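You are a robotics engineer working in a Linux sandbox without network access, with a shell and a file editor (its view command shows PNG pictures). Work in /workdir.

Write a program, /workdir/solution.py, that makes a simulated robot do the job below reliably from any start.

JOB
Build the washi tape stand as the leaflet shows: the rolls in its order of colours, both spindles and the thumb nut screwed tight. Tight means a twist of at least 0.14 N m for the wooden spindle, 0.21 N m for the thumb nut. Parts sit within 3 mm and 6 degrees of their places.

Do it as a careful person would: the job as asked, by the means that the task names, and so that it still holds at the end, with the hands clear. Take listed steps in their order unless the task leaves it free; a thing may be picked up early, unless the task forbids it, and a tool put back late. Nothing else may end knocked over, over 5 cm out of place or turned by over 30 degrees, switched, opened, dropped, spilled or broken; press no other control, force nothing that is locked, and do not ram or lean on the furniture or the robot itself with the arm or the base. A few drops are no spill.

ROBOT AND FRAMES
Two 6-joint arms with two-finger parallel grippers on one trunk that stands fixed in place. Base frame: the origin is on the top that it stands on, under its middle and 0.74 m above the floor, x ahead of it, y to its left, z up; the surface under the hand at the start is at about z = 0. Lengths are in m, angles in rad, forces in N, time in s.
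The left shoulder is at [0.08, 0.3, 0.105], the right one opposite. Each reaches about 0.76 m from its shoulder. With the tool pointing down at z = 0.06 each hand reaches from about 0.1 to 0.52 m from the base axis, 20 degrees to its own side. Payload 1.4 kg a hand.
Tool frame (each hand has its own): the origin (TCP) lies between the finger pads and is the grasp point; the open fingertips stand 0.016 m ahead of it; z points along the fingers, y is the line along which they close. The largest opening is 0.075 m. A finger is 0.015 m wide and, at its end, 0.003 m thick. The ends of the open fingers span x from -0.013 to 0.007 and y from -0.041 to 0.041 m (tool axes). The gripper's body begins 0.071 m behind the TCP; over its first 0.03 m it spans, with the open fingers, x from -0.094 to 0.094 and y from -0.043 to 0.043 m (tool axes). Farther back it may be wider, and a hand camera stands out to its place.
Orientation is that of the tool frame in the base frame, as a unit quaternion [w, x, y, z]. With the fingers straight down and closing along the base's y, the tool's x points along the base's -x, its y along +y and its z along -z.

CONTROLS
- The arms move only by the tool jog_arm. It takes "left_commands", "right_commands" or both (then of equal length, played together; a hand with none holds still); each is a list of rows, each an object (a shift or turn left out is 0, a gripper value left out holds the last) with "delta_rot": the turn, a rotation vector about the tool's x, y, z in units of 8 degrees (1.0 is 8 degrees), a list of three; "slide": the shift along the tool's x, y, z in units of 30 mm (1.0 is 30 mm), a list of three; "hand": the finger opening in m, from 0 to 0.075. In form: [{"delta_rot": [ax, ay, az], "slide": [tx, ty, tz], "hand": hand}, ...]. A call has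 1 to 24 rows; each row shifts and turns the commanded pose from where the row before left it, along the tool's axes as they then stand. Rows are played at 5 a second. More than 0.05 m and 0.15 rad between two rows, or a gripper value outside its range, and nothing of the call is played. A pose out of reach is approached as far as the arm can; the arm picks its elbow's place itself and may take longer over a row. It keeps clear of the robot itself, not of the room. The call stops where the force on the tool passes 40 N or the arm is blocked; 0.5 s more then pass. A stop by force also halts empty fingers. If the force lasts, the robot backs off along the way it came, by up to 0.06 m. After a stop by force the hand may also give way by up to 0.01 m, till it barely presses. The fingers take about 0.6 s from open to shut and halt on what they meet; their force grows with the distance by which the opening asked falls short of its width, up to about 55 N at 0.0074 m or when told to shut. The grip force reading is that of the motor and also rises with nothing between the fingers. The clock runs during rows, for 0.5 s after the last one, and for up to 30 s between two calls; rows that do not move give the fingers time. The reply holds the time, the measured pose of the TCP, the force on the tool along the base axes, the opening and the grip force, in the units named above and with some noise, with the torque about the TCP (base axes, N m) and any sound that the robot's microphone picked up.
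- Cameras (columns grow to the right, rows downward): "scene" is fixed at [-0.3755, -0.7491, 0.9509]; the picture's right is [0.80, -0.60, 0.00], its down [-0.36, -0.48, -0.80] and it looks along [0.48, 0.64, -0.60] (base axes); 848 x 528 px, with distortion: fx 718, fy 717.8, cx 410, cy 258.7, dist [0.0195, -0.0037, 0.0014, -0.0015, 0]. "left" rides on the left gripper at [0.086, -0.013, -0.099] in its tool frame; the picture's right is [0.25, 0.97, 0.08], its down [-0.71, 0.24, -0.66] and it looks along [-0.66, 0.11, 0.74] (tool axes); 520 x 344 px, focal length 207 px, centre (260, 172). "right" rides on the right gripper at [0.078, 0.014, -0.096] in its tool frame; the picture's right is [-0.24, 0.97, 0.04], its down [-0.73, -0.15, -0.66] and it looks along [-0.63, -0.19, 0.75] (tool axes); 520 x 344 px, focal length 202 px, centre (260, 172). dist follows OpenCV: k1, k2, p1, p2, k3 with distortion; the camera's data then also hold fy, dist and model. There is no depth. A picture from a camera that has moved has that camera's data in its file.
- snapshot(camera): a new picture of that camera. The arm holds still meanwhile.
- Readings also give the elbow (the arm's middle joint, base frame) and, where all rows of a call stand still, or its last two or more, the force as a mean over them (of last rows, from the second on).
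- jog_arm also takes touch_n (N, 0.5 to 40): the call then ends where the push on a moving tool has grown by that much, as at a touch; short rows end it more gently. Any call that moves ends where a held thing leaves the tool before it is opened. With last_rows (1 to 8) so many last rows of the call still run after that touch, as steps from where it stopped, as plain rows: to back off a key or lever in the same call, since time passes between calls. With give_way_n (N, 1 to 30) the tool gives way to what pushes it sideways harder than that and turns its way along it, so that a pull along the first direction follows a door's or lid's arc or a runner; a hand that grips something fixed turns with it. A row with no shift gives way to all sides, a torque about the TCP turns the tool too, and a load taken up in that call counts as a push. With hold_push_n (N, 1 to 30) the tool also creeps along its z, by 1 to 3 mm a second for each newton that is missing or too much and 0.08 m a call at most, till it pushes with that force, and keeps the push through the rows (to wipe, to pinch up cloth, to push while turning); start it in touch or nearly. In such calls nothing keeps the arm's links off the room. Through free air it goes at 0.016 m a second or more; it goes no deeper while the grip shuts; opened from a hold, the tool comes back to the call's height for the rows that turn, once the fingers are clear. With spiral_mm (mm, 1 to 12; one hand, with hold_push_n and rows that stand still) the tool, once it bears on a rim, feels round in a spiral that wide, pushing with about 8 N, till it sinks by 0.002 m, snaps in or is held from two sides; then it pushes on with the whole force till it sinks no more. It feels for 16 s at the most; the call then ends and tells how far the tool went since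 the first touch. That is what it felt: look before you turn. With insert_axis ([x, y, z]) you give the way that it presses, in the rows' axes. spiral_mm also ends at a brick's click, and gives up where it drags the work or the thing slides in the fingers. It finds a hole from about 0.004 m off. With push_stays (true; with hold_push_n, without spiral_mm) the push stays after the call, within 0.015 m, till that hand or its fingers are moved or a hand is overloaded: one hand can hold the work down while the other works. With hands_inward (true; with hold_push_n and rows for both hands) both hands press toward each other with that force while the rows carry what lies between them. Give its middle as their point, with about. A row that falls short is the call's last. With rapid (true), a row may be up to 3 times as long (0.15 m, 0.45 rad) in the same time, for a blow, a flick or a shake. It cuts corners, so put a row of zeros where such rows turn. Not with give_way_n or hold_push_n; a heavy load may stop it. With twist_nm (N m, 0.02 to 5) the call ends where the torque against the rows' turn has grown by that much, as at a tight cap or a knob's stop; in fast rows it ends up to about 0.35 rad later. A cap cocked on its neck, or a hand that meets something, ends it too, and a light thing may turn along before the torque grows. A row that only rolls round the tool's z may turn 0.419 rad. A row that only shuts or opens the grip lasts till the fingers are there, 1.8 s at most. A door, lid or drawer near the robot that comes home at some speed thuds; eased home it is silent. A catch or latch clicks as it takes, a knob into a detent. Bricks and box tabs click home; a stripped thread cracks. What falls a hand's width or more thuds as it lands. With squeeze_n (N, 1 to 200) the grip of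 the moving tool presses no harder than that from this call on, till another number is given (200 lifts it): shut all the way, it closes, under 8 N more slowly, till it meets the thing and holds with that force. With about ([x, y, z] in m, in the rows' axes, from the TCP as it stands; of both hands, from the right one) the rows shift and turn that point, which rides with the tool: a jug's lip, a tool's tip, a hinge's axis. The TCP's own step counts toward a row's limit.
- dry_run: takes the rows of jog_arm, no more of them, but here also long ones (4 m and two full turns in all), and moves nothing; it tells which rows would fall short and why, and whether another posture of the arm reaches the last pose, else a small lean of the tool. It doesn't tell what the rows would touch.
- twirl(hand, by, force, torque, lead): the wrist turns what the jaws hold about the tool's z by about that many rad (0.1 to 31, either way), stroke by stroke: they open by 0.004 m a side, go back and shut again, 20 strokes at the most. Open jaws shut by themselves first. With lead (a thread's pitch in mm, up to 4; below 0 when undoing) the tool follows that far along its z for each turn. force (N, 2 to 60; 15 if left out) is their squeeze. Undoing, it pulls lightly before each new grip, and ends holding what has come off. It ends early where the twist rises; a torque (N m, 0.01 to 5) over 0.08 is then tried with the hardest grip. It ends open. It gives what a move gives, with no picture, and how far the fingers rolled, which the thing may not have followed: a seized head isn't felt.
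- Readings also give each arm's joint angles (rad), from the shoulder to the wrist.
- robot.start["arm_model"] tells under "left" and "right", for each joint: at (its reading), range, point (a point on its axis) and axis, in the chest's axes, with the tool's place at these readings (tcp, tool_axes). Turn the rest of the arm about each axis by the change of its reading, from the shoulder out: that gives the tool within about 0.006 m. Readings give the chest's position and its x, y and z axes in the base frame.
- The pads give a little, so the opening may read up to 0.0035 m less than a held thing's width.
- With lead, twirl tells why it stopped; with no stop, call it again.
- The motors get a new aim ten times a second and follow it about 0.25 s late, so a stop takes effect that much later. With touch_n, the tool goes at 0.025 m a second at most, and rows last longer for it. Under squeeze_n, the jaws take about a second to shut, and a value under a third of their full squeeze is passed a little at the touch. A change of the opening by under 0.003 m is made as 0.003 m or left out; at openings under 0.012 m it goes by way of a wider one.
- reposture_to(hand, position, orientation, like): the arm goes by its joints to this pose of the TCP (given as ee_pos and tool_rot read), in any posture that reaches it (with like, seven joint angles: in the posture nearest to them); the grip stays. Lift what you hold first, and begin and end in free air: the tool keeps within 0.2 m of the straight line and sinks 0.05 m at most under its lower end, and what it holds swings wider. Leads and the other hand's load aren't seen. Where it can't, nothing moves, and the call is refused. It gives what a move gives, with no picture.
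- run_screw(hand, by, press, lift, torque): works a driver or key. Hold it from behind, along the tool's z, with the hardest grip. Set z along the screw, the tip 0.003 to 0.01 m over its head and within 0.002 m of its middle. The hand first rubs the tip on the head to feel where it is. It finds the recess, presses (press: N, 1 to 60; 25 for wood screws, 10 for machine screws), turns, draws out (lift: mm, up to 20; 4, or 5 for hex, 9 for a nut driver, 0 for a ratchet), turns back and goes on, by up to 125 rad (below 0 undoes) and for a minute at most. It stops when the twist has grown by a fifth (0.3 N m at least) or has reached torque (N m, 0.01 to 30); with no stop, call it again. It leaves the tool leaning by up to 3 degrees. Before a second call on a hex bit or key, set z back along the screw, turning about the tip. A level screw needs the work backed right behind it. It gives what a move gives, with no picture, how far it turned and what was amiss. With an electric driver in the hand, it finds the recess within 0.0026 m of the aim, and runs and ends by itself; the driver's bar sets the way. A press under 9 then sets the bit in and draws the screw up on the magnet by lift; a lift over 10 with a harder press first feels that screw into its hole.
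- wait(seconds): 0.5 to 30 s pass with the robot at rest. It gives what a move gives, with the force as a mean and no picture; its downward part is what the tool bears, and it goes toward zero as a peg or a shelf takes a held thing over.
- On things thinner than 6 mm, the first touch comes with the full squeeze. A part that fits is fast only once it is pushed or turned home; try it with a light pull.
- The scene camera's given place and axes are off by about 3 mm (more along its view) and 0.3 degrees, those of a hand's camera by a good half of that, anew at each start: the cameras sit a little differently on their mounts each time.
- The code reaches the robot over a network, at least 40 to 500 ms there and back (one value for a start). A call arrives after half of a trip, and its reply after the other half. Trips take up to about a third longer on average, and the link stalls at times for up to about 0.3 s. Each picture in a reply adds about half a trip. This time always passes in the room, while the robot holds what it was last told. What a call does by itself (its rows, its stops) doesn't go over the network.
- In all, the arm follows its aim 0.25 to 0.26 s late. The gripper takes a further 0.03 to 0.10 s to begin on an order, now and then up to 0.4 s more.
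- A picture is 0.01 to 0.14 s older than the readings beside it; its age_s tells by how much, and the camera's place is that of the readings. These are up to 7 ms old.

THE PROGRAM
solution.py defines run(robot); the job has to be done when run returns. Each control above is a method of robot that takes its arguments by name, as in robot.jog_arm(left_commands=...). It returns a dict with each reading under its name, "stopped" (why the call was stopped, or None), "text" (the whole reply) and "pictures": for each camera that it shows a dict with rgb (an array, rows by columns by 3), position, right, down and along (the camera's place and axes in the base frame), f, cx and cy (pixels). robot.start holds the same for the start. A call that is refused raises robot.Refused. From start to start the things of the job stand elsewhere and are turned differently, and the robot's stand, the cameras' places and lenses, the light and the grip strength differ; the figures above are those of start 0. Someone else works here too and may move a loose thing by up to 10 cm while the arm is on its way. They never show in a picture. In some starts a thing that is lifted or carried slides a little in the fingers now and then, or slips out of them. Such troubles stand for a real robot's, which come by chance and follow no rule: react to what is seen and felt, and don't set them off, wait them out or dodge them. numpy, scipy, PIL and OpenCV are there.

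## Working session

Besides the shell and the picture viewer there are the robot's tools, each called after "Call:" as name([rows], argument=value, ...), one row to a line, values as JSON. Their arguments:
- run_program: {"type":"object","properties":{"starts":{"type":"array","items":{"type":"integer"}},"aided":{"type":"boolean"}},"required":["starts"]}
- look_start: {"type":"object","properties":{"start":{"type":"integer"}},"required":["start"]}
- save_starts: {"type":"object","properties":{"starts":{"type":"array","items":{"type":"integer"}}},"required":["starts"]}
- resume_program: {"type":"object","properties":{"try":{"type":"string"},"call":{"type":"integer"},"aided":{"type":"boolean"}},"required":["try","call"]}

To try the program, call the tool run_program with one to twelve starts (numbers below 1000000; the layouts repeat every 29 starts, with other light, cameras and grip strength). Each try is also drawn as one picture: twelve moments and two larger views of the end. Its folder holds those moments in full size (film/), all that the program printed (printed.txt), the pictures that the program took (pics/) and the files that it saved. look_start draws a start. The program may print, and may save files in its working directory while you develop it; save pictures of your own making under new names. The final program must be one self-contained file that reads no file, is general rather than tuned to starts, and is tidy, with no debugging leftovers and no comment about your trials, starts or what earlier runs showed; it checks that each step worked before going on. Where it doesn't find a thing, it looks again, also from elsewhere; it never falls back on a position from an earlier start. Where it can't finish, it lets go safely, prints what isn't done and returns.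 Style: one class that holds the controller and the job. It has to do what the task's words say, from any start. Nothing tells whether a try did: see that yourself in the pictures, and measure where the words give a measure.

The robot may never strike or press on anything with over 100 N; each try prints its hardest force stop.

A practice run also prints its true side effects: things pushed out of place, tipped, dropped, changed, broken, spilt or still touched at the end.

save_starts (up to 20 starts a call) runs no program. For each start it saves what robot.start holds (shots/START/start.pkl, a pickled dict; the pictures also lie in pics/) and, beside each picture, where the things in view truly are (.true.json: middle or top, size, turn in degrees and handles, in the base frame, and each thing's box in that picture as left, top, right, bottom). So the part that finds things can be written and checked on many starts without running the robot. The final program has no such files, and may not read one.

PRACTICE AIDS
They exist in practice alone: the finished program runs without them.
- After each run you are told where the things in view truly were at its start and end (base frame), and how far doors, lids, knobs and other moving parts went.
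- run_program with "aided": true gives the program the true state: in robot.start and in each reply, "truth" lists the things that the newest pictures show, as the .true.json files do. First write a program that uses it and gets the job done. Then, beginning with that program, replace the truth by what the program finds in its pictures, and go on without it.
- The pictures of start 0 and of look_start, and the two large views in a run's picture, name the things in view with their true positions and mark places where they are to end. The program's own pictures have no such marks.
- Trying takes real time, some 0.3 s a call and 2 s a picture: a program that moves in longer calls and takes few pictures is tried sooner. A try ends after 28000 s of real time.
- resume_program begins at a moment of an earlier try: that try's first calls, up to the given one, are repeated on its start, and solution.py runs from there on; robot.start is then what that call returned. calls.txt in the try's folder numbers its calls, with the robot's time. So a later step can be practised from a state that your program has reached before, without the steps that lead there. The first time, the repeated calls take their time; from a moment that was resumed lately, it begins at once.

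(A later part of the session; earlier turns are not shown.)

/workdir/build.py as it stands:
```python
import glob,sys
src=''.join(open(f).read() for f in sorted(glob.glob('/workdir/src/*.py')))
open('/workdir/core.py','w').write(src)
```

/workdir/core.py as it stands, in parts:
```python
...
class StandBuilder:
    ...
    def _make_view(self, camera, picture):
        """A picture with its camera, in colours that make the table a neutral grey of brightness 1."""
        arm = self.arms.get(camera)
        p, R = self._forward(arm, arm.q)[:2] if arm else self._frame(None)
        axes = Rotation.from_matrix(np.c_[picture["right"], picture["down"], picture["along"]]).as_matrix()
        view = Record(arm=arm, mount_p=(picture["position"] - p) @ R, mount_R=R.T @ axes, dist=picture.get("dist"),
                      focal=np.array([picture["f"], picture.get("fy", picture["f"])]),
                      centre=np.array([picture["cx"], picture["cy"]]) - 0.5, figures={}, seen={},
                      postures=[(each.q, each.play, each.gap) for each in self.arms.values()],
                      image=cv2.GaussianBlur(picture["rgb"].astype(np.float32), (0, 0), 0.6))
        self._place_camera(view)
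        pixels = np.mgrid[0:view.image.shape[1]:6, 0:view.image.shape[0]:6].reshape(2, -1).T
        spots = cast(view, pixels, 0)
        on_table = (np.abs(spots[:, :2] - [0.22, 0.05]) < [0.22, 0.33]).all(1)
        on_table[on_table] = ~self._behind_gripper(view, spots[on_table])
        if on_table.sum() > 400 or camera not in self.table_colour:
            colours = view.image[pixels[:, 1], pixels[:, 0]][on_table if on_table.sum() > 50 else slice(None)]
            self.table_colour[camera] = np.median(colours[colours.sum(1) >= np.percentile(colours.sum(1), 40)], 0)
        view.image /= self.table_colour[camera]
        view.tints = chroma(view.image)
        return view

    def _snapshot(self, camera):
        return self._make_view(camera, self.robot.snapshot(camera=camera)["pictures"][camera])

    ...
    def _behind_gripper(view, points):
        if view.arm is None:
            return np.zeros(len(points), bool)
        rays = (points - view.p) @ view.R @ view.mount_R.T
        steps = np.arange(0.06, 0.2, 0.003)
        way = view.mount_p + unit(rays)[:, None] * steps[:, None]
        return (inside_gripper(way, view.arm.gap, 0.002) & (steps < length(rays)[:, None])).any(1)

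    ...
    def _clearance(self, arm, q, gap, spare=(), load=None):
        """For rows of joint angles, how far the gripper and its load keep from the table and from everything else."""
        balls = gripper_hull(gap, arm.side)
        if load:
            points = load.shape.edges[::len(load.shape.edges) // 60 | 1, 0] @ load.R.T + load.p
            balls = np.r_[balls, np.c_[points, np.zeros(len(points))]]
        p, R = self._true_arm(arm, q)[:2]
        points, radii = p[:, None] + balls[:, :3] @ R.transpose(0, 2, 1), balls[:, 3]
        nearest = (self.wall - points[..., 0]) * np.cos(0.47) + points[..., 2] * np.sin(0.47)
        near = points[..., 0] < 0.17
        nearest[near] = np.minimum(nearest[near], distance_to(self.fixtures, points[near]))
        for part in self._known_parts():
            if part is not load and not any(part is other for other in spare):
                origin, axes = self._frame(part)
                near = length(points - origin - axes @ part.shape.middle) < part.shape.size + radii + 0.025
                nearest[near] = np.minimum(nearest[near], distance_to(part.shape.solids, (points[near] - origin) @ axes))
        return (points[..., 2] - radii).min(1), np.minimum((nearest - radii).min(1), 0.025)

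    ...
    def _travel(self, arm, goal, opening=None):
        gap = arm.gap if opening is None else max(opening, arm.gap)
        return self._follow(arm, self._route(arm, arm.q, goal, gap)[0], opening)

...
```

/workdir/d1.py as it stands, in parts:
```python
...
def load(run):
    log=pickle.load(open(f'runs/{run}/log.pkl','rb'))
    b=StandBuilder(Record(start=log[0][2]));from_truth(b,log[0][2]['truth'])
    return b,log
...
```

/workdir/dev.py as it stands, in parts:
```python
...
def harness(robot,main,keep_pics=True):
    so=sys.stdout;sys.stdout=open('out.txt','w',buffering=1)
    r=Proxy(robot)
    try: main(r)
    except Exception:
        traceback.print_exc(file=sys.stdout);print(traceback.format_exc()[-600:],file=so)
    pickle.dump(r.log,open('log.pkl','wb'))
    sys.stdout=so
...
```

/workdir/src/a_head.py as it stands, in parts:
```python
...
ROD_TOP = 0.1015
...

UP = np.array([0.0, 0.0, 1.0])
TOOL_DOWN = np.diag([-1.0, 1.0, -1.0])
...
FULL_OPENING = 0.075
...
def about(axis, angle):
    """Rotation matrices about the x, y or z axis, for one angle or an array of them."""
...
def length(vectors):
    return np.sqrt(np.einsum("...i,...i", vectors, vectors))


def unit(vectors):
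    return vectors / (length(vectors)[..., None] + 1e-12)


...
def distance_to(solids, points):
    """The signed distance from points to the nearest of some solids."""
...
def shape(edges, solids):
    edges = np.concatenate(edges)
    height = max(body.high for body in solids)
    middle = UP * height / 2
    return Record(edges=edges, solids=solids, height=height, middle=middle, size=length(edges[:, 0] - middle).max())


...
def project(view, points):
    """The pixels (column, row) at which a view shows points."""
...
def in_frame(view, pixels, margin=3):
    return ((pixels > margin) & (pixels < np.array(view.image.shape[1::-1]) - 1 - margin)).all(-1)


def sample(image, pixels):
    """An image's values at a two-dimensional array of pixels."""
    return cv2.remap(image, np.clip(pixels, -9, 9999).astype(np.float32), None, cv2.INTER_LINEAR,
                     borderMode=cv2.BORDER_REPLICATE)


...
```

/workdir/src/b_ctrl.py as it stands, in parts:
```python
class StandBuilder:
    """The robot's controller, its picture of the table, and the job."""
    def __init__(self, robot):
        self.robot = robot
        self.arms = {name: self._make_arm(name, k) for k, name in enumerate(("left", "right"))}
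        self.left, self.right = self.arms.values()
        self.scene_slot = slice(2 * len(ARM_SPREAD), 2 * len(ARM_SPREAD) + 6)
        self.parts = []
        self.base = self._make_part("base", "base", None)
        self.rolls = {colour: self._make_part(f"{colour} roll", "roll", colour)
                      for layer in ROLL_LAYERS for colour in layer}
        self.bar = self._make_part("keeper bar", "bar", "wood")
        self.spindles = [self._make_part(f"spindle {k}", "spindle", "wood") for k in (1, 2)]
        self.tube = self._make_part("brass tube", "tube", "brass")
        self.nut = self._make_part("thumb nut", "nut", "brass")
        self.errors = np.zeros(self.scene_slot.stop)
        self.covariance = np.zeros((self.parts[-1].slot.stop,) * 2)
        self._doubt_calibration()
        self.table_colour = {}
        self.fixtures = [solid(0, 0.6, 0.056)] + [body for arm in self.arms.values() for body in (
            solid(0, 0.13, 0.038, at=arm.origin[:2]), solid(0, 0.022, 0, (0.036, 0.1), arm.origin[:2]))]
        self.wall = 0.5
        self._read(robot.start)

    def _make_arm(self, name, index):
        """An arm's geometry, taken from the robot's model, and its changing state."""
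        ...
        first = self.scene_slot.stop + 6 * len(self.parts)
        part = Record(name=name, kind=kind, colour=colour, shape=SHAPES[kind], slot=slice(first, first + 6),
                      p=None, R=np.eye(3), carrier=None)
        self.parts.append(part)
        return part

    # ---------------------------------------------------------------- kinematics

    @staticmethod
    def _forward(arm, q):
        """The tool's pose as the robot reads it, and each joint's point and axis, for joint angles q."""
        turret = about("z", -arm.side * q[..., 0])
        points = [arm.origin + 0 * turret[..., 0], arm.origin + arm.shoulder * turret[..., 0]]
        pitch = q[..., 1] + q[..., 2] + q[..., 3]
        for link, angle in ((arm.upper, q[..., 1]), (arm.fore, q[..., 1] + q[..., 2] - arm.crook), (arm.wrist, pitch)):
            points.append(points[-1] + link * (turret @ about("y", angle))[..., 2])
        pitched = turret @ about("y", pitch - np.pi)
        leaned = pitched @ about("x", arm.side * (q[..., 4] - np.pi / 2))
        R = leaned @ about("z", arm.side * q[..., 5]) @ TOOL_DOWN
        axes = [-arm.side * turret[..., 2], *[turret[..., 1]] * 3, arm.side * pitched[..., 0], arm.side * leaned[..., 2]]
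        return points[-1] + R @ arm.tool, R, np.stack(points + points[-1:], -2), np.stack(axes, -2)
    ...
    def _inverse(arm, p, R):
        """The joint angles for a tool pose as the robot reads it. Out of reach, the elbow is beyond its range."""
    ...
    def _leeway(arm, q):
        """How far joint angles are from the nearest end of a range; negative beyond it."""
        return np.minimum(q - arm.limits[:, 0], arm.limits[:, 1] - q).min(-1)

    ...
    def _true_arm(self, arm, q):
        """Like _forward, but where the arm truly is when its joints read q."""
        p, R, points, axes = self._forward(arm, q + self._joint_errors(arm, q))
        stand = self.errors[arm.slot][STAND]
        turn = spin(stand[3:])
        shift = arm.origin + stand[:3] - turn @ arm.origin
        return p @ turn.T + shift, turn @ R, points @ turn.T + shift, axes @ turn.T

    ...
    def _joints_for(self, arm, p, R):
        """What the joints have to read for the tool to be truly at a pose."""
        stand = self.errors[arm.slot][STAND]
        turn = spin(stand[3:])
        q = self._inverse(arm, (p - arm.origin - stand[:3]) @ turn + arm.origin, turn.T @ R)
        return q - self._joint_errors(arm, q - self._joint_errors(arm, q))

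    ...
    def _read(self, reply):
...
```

View /workdir/tmp/m2.jpg

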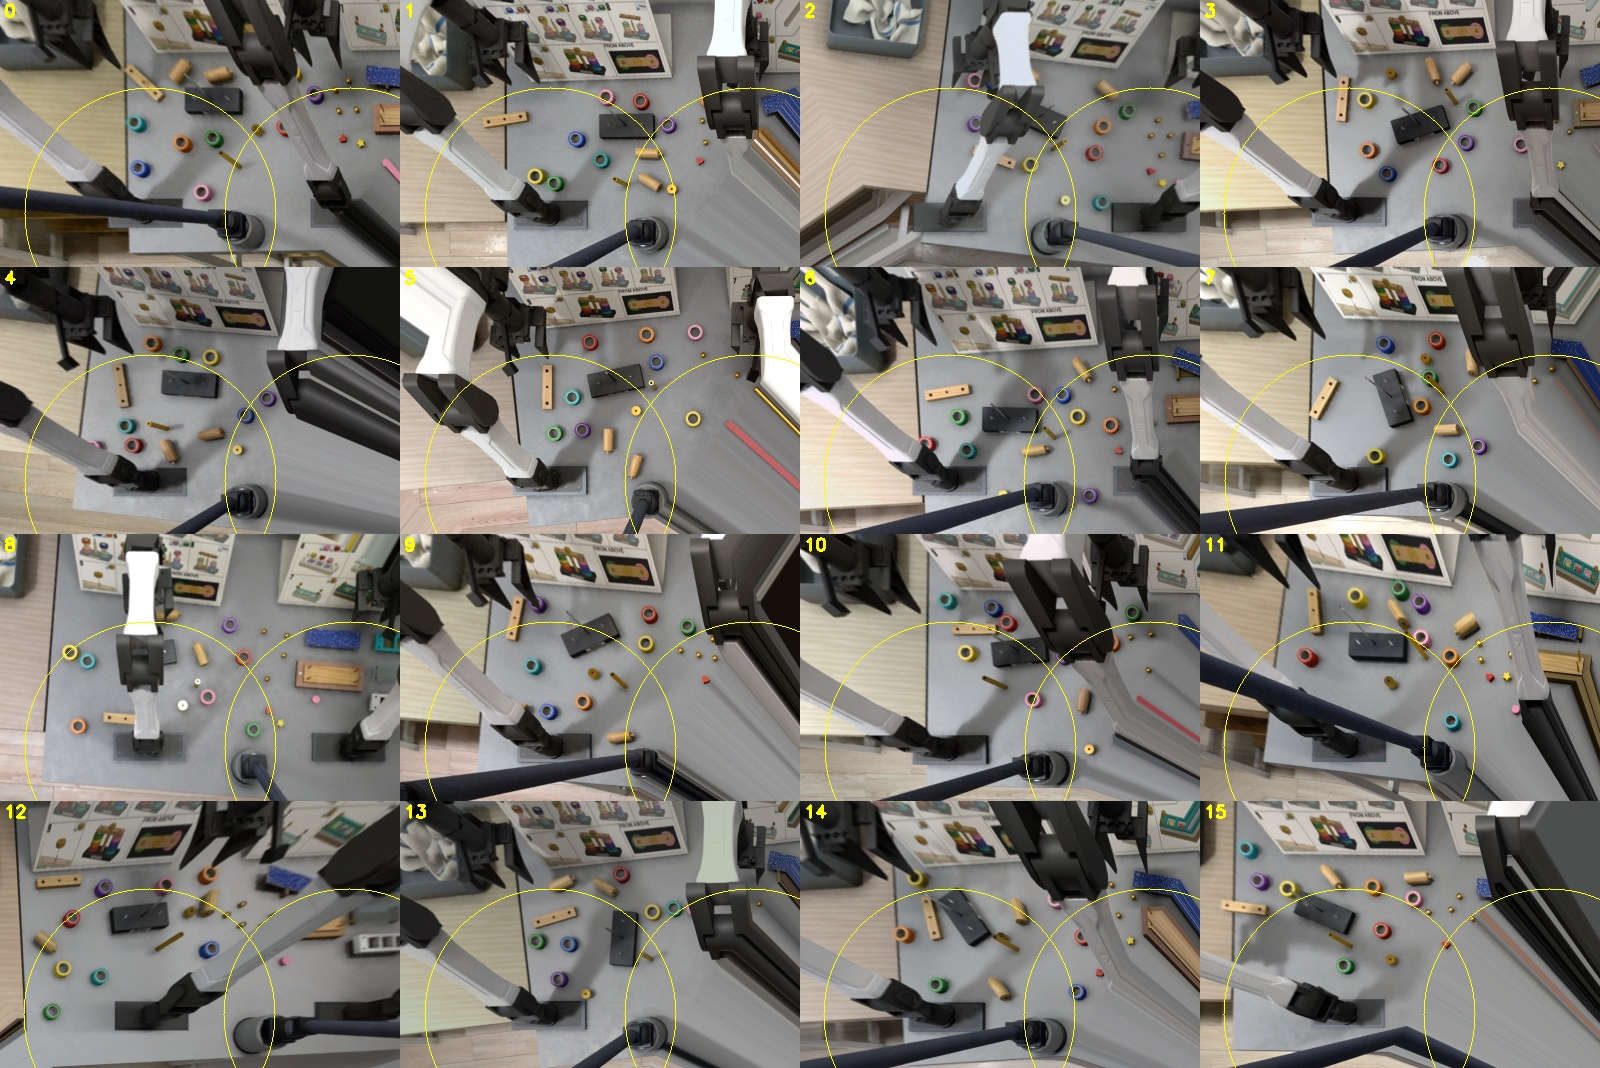

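View /workdir/tmp/m1.jpg

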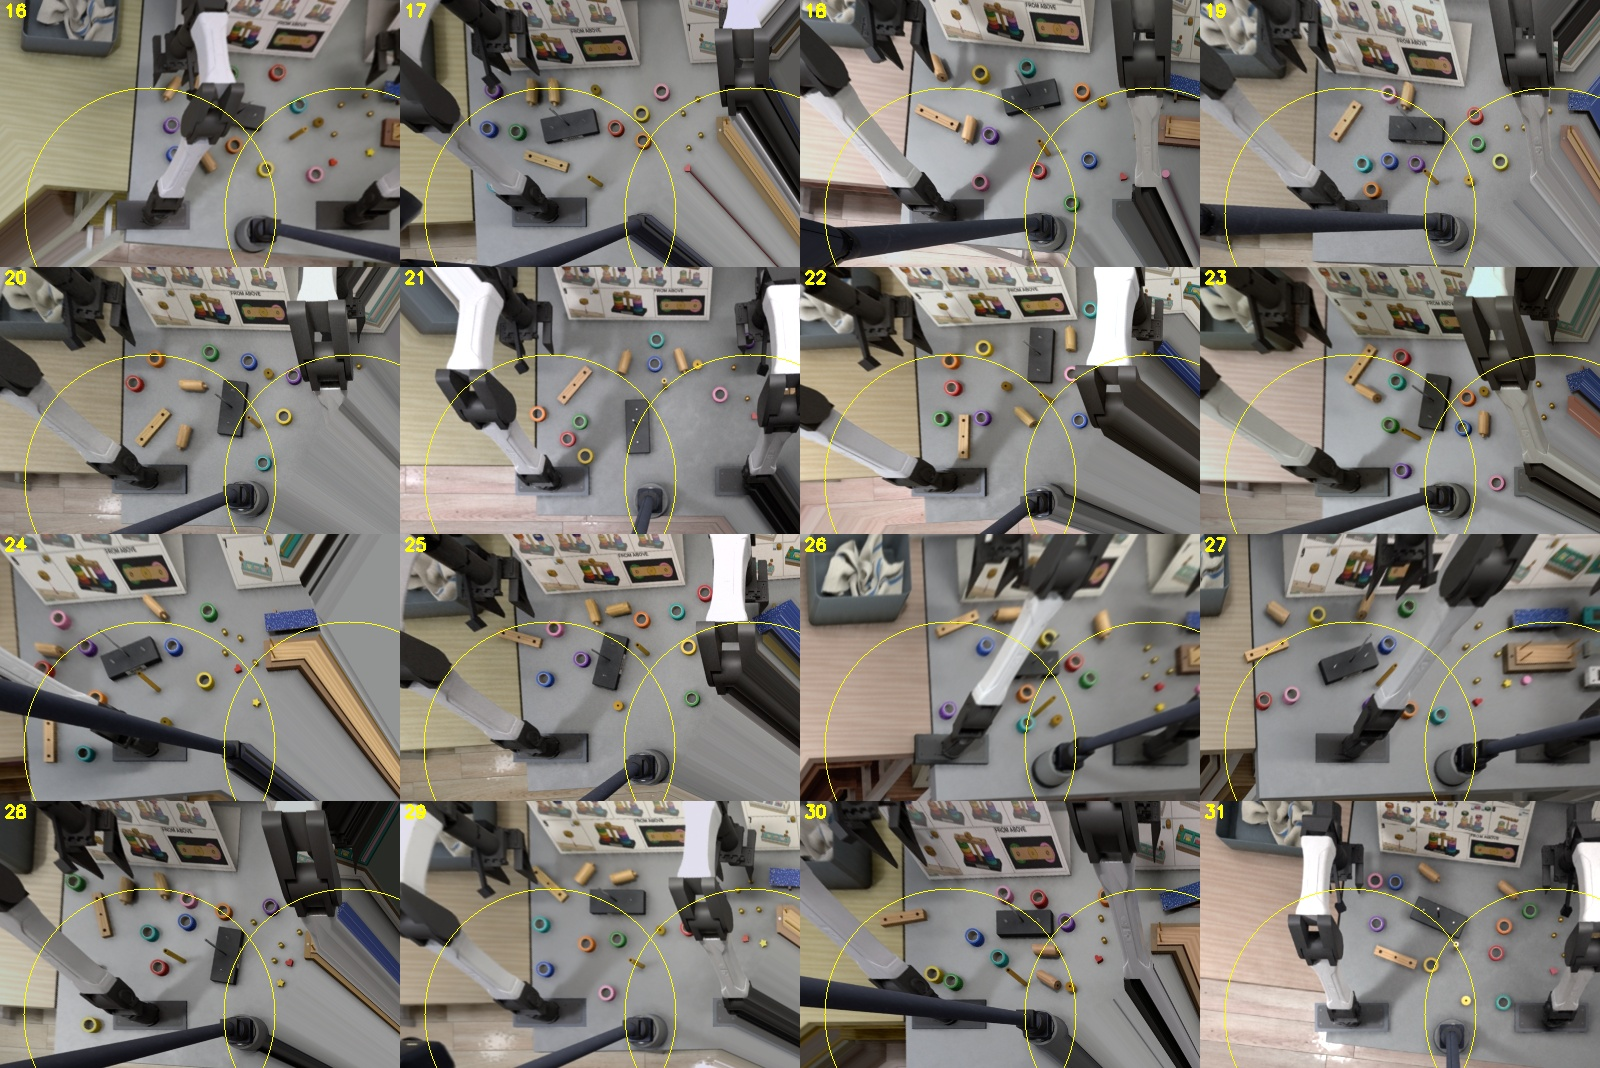

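```bash
cd /workdir && export OMP_NUM_THREADS=1 OPENBLAS_NUM_THREADS=1 && python3 - <<'E'
import re
def sub(f,a,b,n=1):
    s=open(f).read();assert a in s,(f,a);open(f,'w').write(s.replace(a,b,n))
sub('src/b_ctrl.py',"        self.wall = 0.5\n","        self.floor = ROD_TOP + 0.015\n        self.wall = np.full(TABLE.shape[1], NEAREST_WALL)\n        self.bare = np.zeros(TABLE.shape[:2], bool)\n        self.random = np.random.default_rng(0)\n")
sub('src/a_head.py',"UP = np.array","""# The part of the table that is mapped, and how near the leaflets behind the kit are taken to stand until they are seen.
CELL = 0.004
TABLE = np.mgrid[-0.04:0.68:CELL, -0.36:0.68:CELL, 0:1][..., 0].transpose(1, 2, 0)
NEAREST_WALL = 0.41

UP = np.array""")
sub('src/e_move.py',"        nearest = (self.wall - points[..., 0]) * np.cos(0.47)","        wall = np.interp(points[..., 1], TABLE[0, :, 1], self.wall)\n        nearest = (wall - points[..., 0]) * np.cos(0.47)")
sub('src/e_move.py',"return (points[..., 2] - radii).min(1), np","return (points[..., 2] - radii).min(1) - self.floor, np")
E
cat > src/f_survey.py <<'E'

    # ---------------------------------------------------------------- looking round

    def _park(self, arm):
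        """Fold an arm away to its own side."""
        turn = about("z", arm.side * 1.1)
        goal = self._inverse(arm, arm.origin + turn @ [0.2, 0, 0.13], turn @ about("y", -0.4) @ TOOL_DOWN)
        if np.abs(goal - arm.q).max() > 0.1:
            self._travel(arm, goal, FULL_OPENING)

    def _vantages(self, arm, points, count):
        """Some postures high above the things from which, taken together, the hand's camera sees points well."""
        azimuth, reach, height, tilt, lean, roll = self.random.uniform(
            [-1.5, 0.17, 0.16, 0, -0.3, -2], [1.5, 0.45, 0.27, 0.7, 0.3, 2], (2500, 6)).T
        turn = about("z", azimuth)
        q = self._joints_for(arm, arm.origin * [1, 1, 0] + reach[:, None] * turn[..., 0] + height[:, None] * UP,
                             turn @ about("y", -tilt) @ about("x", lean) @ about("z", roll) @ TOOL_DOWN)
        q = q[self._leeway(arm, q) > 0.05]
        q = q[np.minimum(*self._clearance(arm, q, FULL_OPENING)) > 0.024]
        camera = self.cameras[arm.name]
        p, R = self._true_arm(arm, q)[:2]
        local = (points - p[:, None]) @ R
        rays = (local - camera.p) @ R.transpose(0, 2, 1)
        merit = sample(camera.clear, project(camera, local)) * np.clip(-2 * unit(rays)[..., 2] - 0.6, 0, 1)
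        merit *= (0.3 / length(rays)) ** 2
        chosen = []
        for _ in range(count):
            chosen.append(np.argmin(np.exp(-1.5 * (merit + merit[chosen].sum(0))).sum(1)
                                    + sum(1e3 * (np.abs(q - q[k]).max(1) < 0.4) for k in chosen)))
        return sorted(q[chosen], key=lambda angles: (angles[5] > 0, angles[0] * np.sign(angles[5])))
E
python3 - <<'E'
def sub(f,a,b,n=1):
    s=open(f).read();assert a in s,(f,a);open(f,'w').write(s.replace(a,b,n))
sub('src/c_see.py',"    def _snapshot(self, camera):",'''    def _describe_camera(self, arm):
        """A hand's camera in its tool frame, with a mask of where in its picture the open fingers leave it clear."""
        camera = self._make_view(arm.name, self.robot.start["pictures"][arm.name])
        camera.p, camera.R, camera.gap = camera.mount_p, camera.mount_R, FULL_OPENING
        pixels = np.mgrid[0:camera.image.shape[1]:4, 0:camera.image.shape[0]:4].T
        rays = np.dstack([(pixels - camera.centre) / camera.focal, np.ones(pixels.shape[:2])]) @ camera.R.T
        clear = in_frame(camera, pixels) & ~self._behind_robot(camera, camera.p + rays.reshape(-1, 3)).reshape(rays.shape[:2])
        camera.clear = cv2.resize(cv2.erode(np.float32(clear), np.ones((9, 9))), None, fx=4, fy=4)
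        return camera

    def _snapshot(self, camera):''')
sub('src/c_see.py','''    @staticmethod
    def _behind_gripper(view, points):
        if view.arm is None:
            return np.zeros(len(points), bool)
''','''    @staticmethod
    def _behind_robot(view, points):
        if view.arm is None:
            return (length(np.cross(view.limbs - view.p, unit(points - view.p)[:, None])) < 0.05).any(1)
''')
sub('src/c_see.py','_behind_gripper','_behind_robot',9)
sub('src/c_see.py','view.arm.gap, 0.002','view.gap, 0.002')
sub('src/c_see.py','''                      postures=[(each.q, each.play, each.gap) for each in self.arms.values()],
''','''                      posture=arm and (arm.q, arm.play), gap=arm and arm.gap, limbs=self._limbs(),
''')
sub('src/c_see.py',"    def _describe_camera",'''    def _limbs(self):
        """Points along the trunk and the arms."""
        lines = [(0 * UP, 0.6 * UP)]
        for arm in self.arms.values():
            p, _, points = self._forward(arm, arm.q)[:3]
            lines += zip(points, [*points[1:], p])
        return np.concatenate([np.linspace(a, b, int(length(b - a) / 0.03) + 1) for a, b in lines])

    def _describe_camera''')
sub('src/b_ctrl.py',"        self._read(robot.start)\n","        self._read(robot.start)\n        self.cameras = {name: self._describe_camera(arm) for name, arm in self.arms.items()}\n")
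E
python3 build.py; cat > g2.py <<'E'
from core import *
import pickle,time
np.set_printoptions(precision=2,suppress=True,linewidth=200)
s=pickle.load(open(f'shots/0/start.pkl','rb'));b=StandBuilder(Record(start=s))
G=TABLE[12:-28:10,15:-10:10].reshape(-1,3);G=G[distance_to(b.fixtures,G+0.01*UP)>0.01];print(G.min(0),G.max(0),len(G))
cov=0
for arm,P,n in ((b.left,G[G[:,1]>-0.15],8),(b.right,G[G[:,1]<0.15],4)):
    t=time.time();Q=b._vantages(arm,P,n);print(time.time()-t)
    c=b.cameras[arm.name]
    for q in Q:
        p,R=b._forward(arm,q)[:2];print(q,p,p+R@c.p,R@c.R[:,2])
        loc=(TABLE-p)@R;rays=(loc-c.p)@R.T
        cov=cov+sample(c.clear,project(c,loc))*(unit(rays)[...,2]<-0.5)
print(cov[::-10,::-8].round().astype(int))
E
python3 g2.py
```

```text
[ 0.01 -0.3   0.  ] [0.57 0.62 0.  ] 338
0.17038607597351074
[ 1.08  0.23  1.38  1.38  1.73 -0.61] [0.26 0.03 0.17] [0.24 0.13 0.26] [ 0.19 -0.71 -0.68]
[ 0.73 -0.08  1.58  1.41  1.71 -0.18] [0.27 0.16 0.2 ] [0.18 0.22 0.28] [ 0.67 -0.48 -0.57]
[-0.04  0.36  1.16  1.35  1.61 -0.07] [0.44 0.32 0.18] [0.33 0.31 0.25] [ 0.84  0.12 -0.54]
[-0.73 -0.07  1.73  1.47  1.57 -0.07] [0.21 0.44 0.17] [0.15 0.38 0.26] [ 0.47  0.5  -0.73]
[-1.05 -0.08  1.7   1.45  1.89 -1.39] [0.11 0.57 0.2 ] [0.05 0.56 0.31] [ 0.46  0.07 -0.89]
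[-0.78  0.01  1.6   1.38  1.23  1.62] [0.34 0.45 0.21] [0.38 0.41 0.33] [-0.26  0.27 -0.93]
[ 0.61 -0.27  1.74  1.4   1.14  1.44] [0.19 0.07 0.24] [0.15 0.06 0.36] [ 0.36  0.11 -0.93]
[0.67 0.16 1.45 1.48 1.39 1.26] [0.26 0.05 0.19] [0.2  0.01 0.3 ] [ 0.43  0.32 -0.84]
0.10222744941711426
[ 0.66 -0.09  1.69  1.47  1.37 -0.24] [ 0.22 -0.15  0.18] [ 0.16 -0.22  0.27] [ 0.49  0.54 -0.69]
[0.37 0.28 1.34 1.41 1.33 0.87] [ 0.35 -0.11  0.18] [ 0.29 -0.09  0.28] [ 0.48 -0.25 -0.84]
[0.4  0.03 1.53 1.32 1.32 1.52] [ 0.33 -0.1   0.21] [ 0.29 -0.05  0.33] [ 0.24 -0.37 -0.9 ]
[0.92 0.04 1.54 1.17 1.58 1.88] [0.26 0.03 0.21] [0.2  0.07 0.31] [ 0.4  -0.38 -0.83]
[[0 0 0 0 0 0 0 0 1 1 1 1 2 1 1 2 2 3 4 4 1 1 1 2 3 2 2 1 1 1 0 0 0]
 [0 0 1 1 1 0 0 0 0 1 2 2 2 2 2 3 4 3 4 4 3 2 2 3 3 2 2 2 1 1 1 1 0]
 [1 2 1 1 1 1 0 0 1 2 3 3 3 2 2 4 3 3 3 5 4 4 3 3 4 3 3 4 2 2 2 2 1]
 [2 2 2 2 1 1 1 1 1 2 3 3 3 3 3 4 3 3 4 5 5 4 3 5 3 3 4 4 4 2 2 2 1]
 [2 2 2 2 2 2 2 1 1 3 3 3 3 3 3 4 4 3 4 4 5 3 3 4 4 6 5 4 4 4 3 2 0]
 [2 3 3 2 2 2 2 2 2 3 3 3 3 3 2 3 5 4 6 4 4 4 3 5 6 4 4 6 5 3 3 1 0]
 [2 2 3 3 2 2 2 2 2 4 4 3 3 3 2 3 3 4 5 5 5 4 6 6 5 5 6 6 4 3 3 1 0]
 [1 1 1 1 2 1 2 2 1 2 2 3 3 2 3 2 5 5 4 5 6 6 5 6 5 5 6 5 3 3 2 1 0]
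 [1 1 1 1 1 1 1 1 1 2 2 2 2 3 2 3 5 5 5 5 5 5 6 6 6 6 7 4 4 2 2 1 0]
 [0 0 2 2 3 2 2 1 2 2 2 2 2 1 2 3 3 4 5 6 6 5 6 7 5 6 4 4 3 3 3 3 1]
 [0 0 1 3 3 3 2 2 1 1 2 2 1 1 1 2 4 3 4 5 6 7 6 7 6 6 5 4 3 3 3 2 1]
 [0 0 2 2 3 4 3 1 1 1 2 1 1 1 2 2 0 3 4 5 5 7 6 4 4 5 5 4 4 3 2 2 1]
 [0 0 1 2 3 3 2 2 2 2 2 2 3 3 3 2 1 1 2 5 5 5 6 5 5 4 4 4 3 3 1 1 1]
 [2 2 2 2 2 2 2 2 2 1 2 3 3 3 3 3 2 2 3 4 6 5 6 6 5 4 3 3 3 3 1 1 0]
 [2 2 2 2 2 2 2 3 2 2 2 3 3 3 3 4 3 3 3 4 4 4 6 6 4 3 2 2 2 2 2 1 1]
 [2 2 2 2 2 2 2 2 2 2 3 4 4 3 4 4 3 3 3 2 4 4 4 3 3 2 2 2 2 2 2 2 2]
 [2 2 2 2 2 2 2 2 2 2 2 3 2 2 2 3 3 3 2 2 3 3 3 2 2 2 1 2 2 2 2 2 2]
 [0 0 1 1 1 1 1 1 1 2 2 3 2 2 2 2 2 2 2 2 1 1 0 1 1 1 1 0 0 0 0 0 0]
 [0 0 0 0 0 0 0 0 0 0 0 1 1 1 2 1 1 1 1 1 1 0 0 0 0 1 1 1 1 0 0 0 0]]
```

```bash
cd /workdir && export OMP_NUM_THREADS=1 OPENBLAS_NUM_THREADS=1 && cat > ed.py <<'E'
def sub(f,a,b,n=1):
    f='/workdir/src/'+f+'.py';s=open(f).read();assert a in s,(f,a);open(f,'w').write(s.replace(a,b,n))
E
python3 - <<'E'
from ed import sub
sub('e_move',"""        best = None
        rises""","""        tight = np.minimum(np.minimum(*self._clearance(arm, np.array([start, goal]), gap, load=arm.held)), 0) - 0.001
        best = None
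        rises""")
sub('e_move',"np.minimum(0.2 * length(self._forward(arm, way)[0][:, None] - ends).min(1) - 0.001, 0.02)","np.minimum((tight + 0.2 * length(self._forward(arm, way)[0][:, None] - ends)).min(1), 0.02)")
E
python3 build.py; cat > solution.py <<'E'
import sys,glob; sys.path.insert(0,'/workdir')
from dev import *
def main(r):
    b=StandBuilder(r)
    G=TABLE[12:-28:10,15:-10:10].reshape(-1,3);G=G[distance_to(b.fixtures,G+0.01*UP)>0.01]
    b._park(b.right);b._park(b.left);b._snapshot('scene')
    for arm,P,n in ((b.right,G[G[:,1]<0.15],4),(b.left,G[G[:,1]>-0.15],8)):
        for q in b._vantages(arm,P,n):
            s=b._travel(arm,q);print(s,arm.q-q,r.last['time']);b._snapshot(arm.name)
        if arm is b.right: b._park(arm)
def run(robot): harness(robot,main)
E
```

```text
(no output)
```

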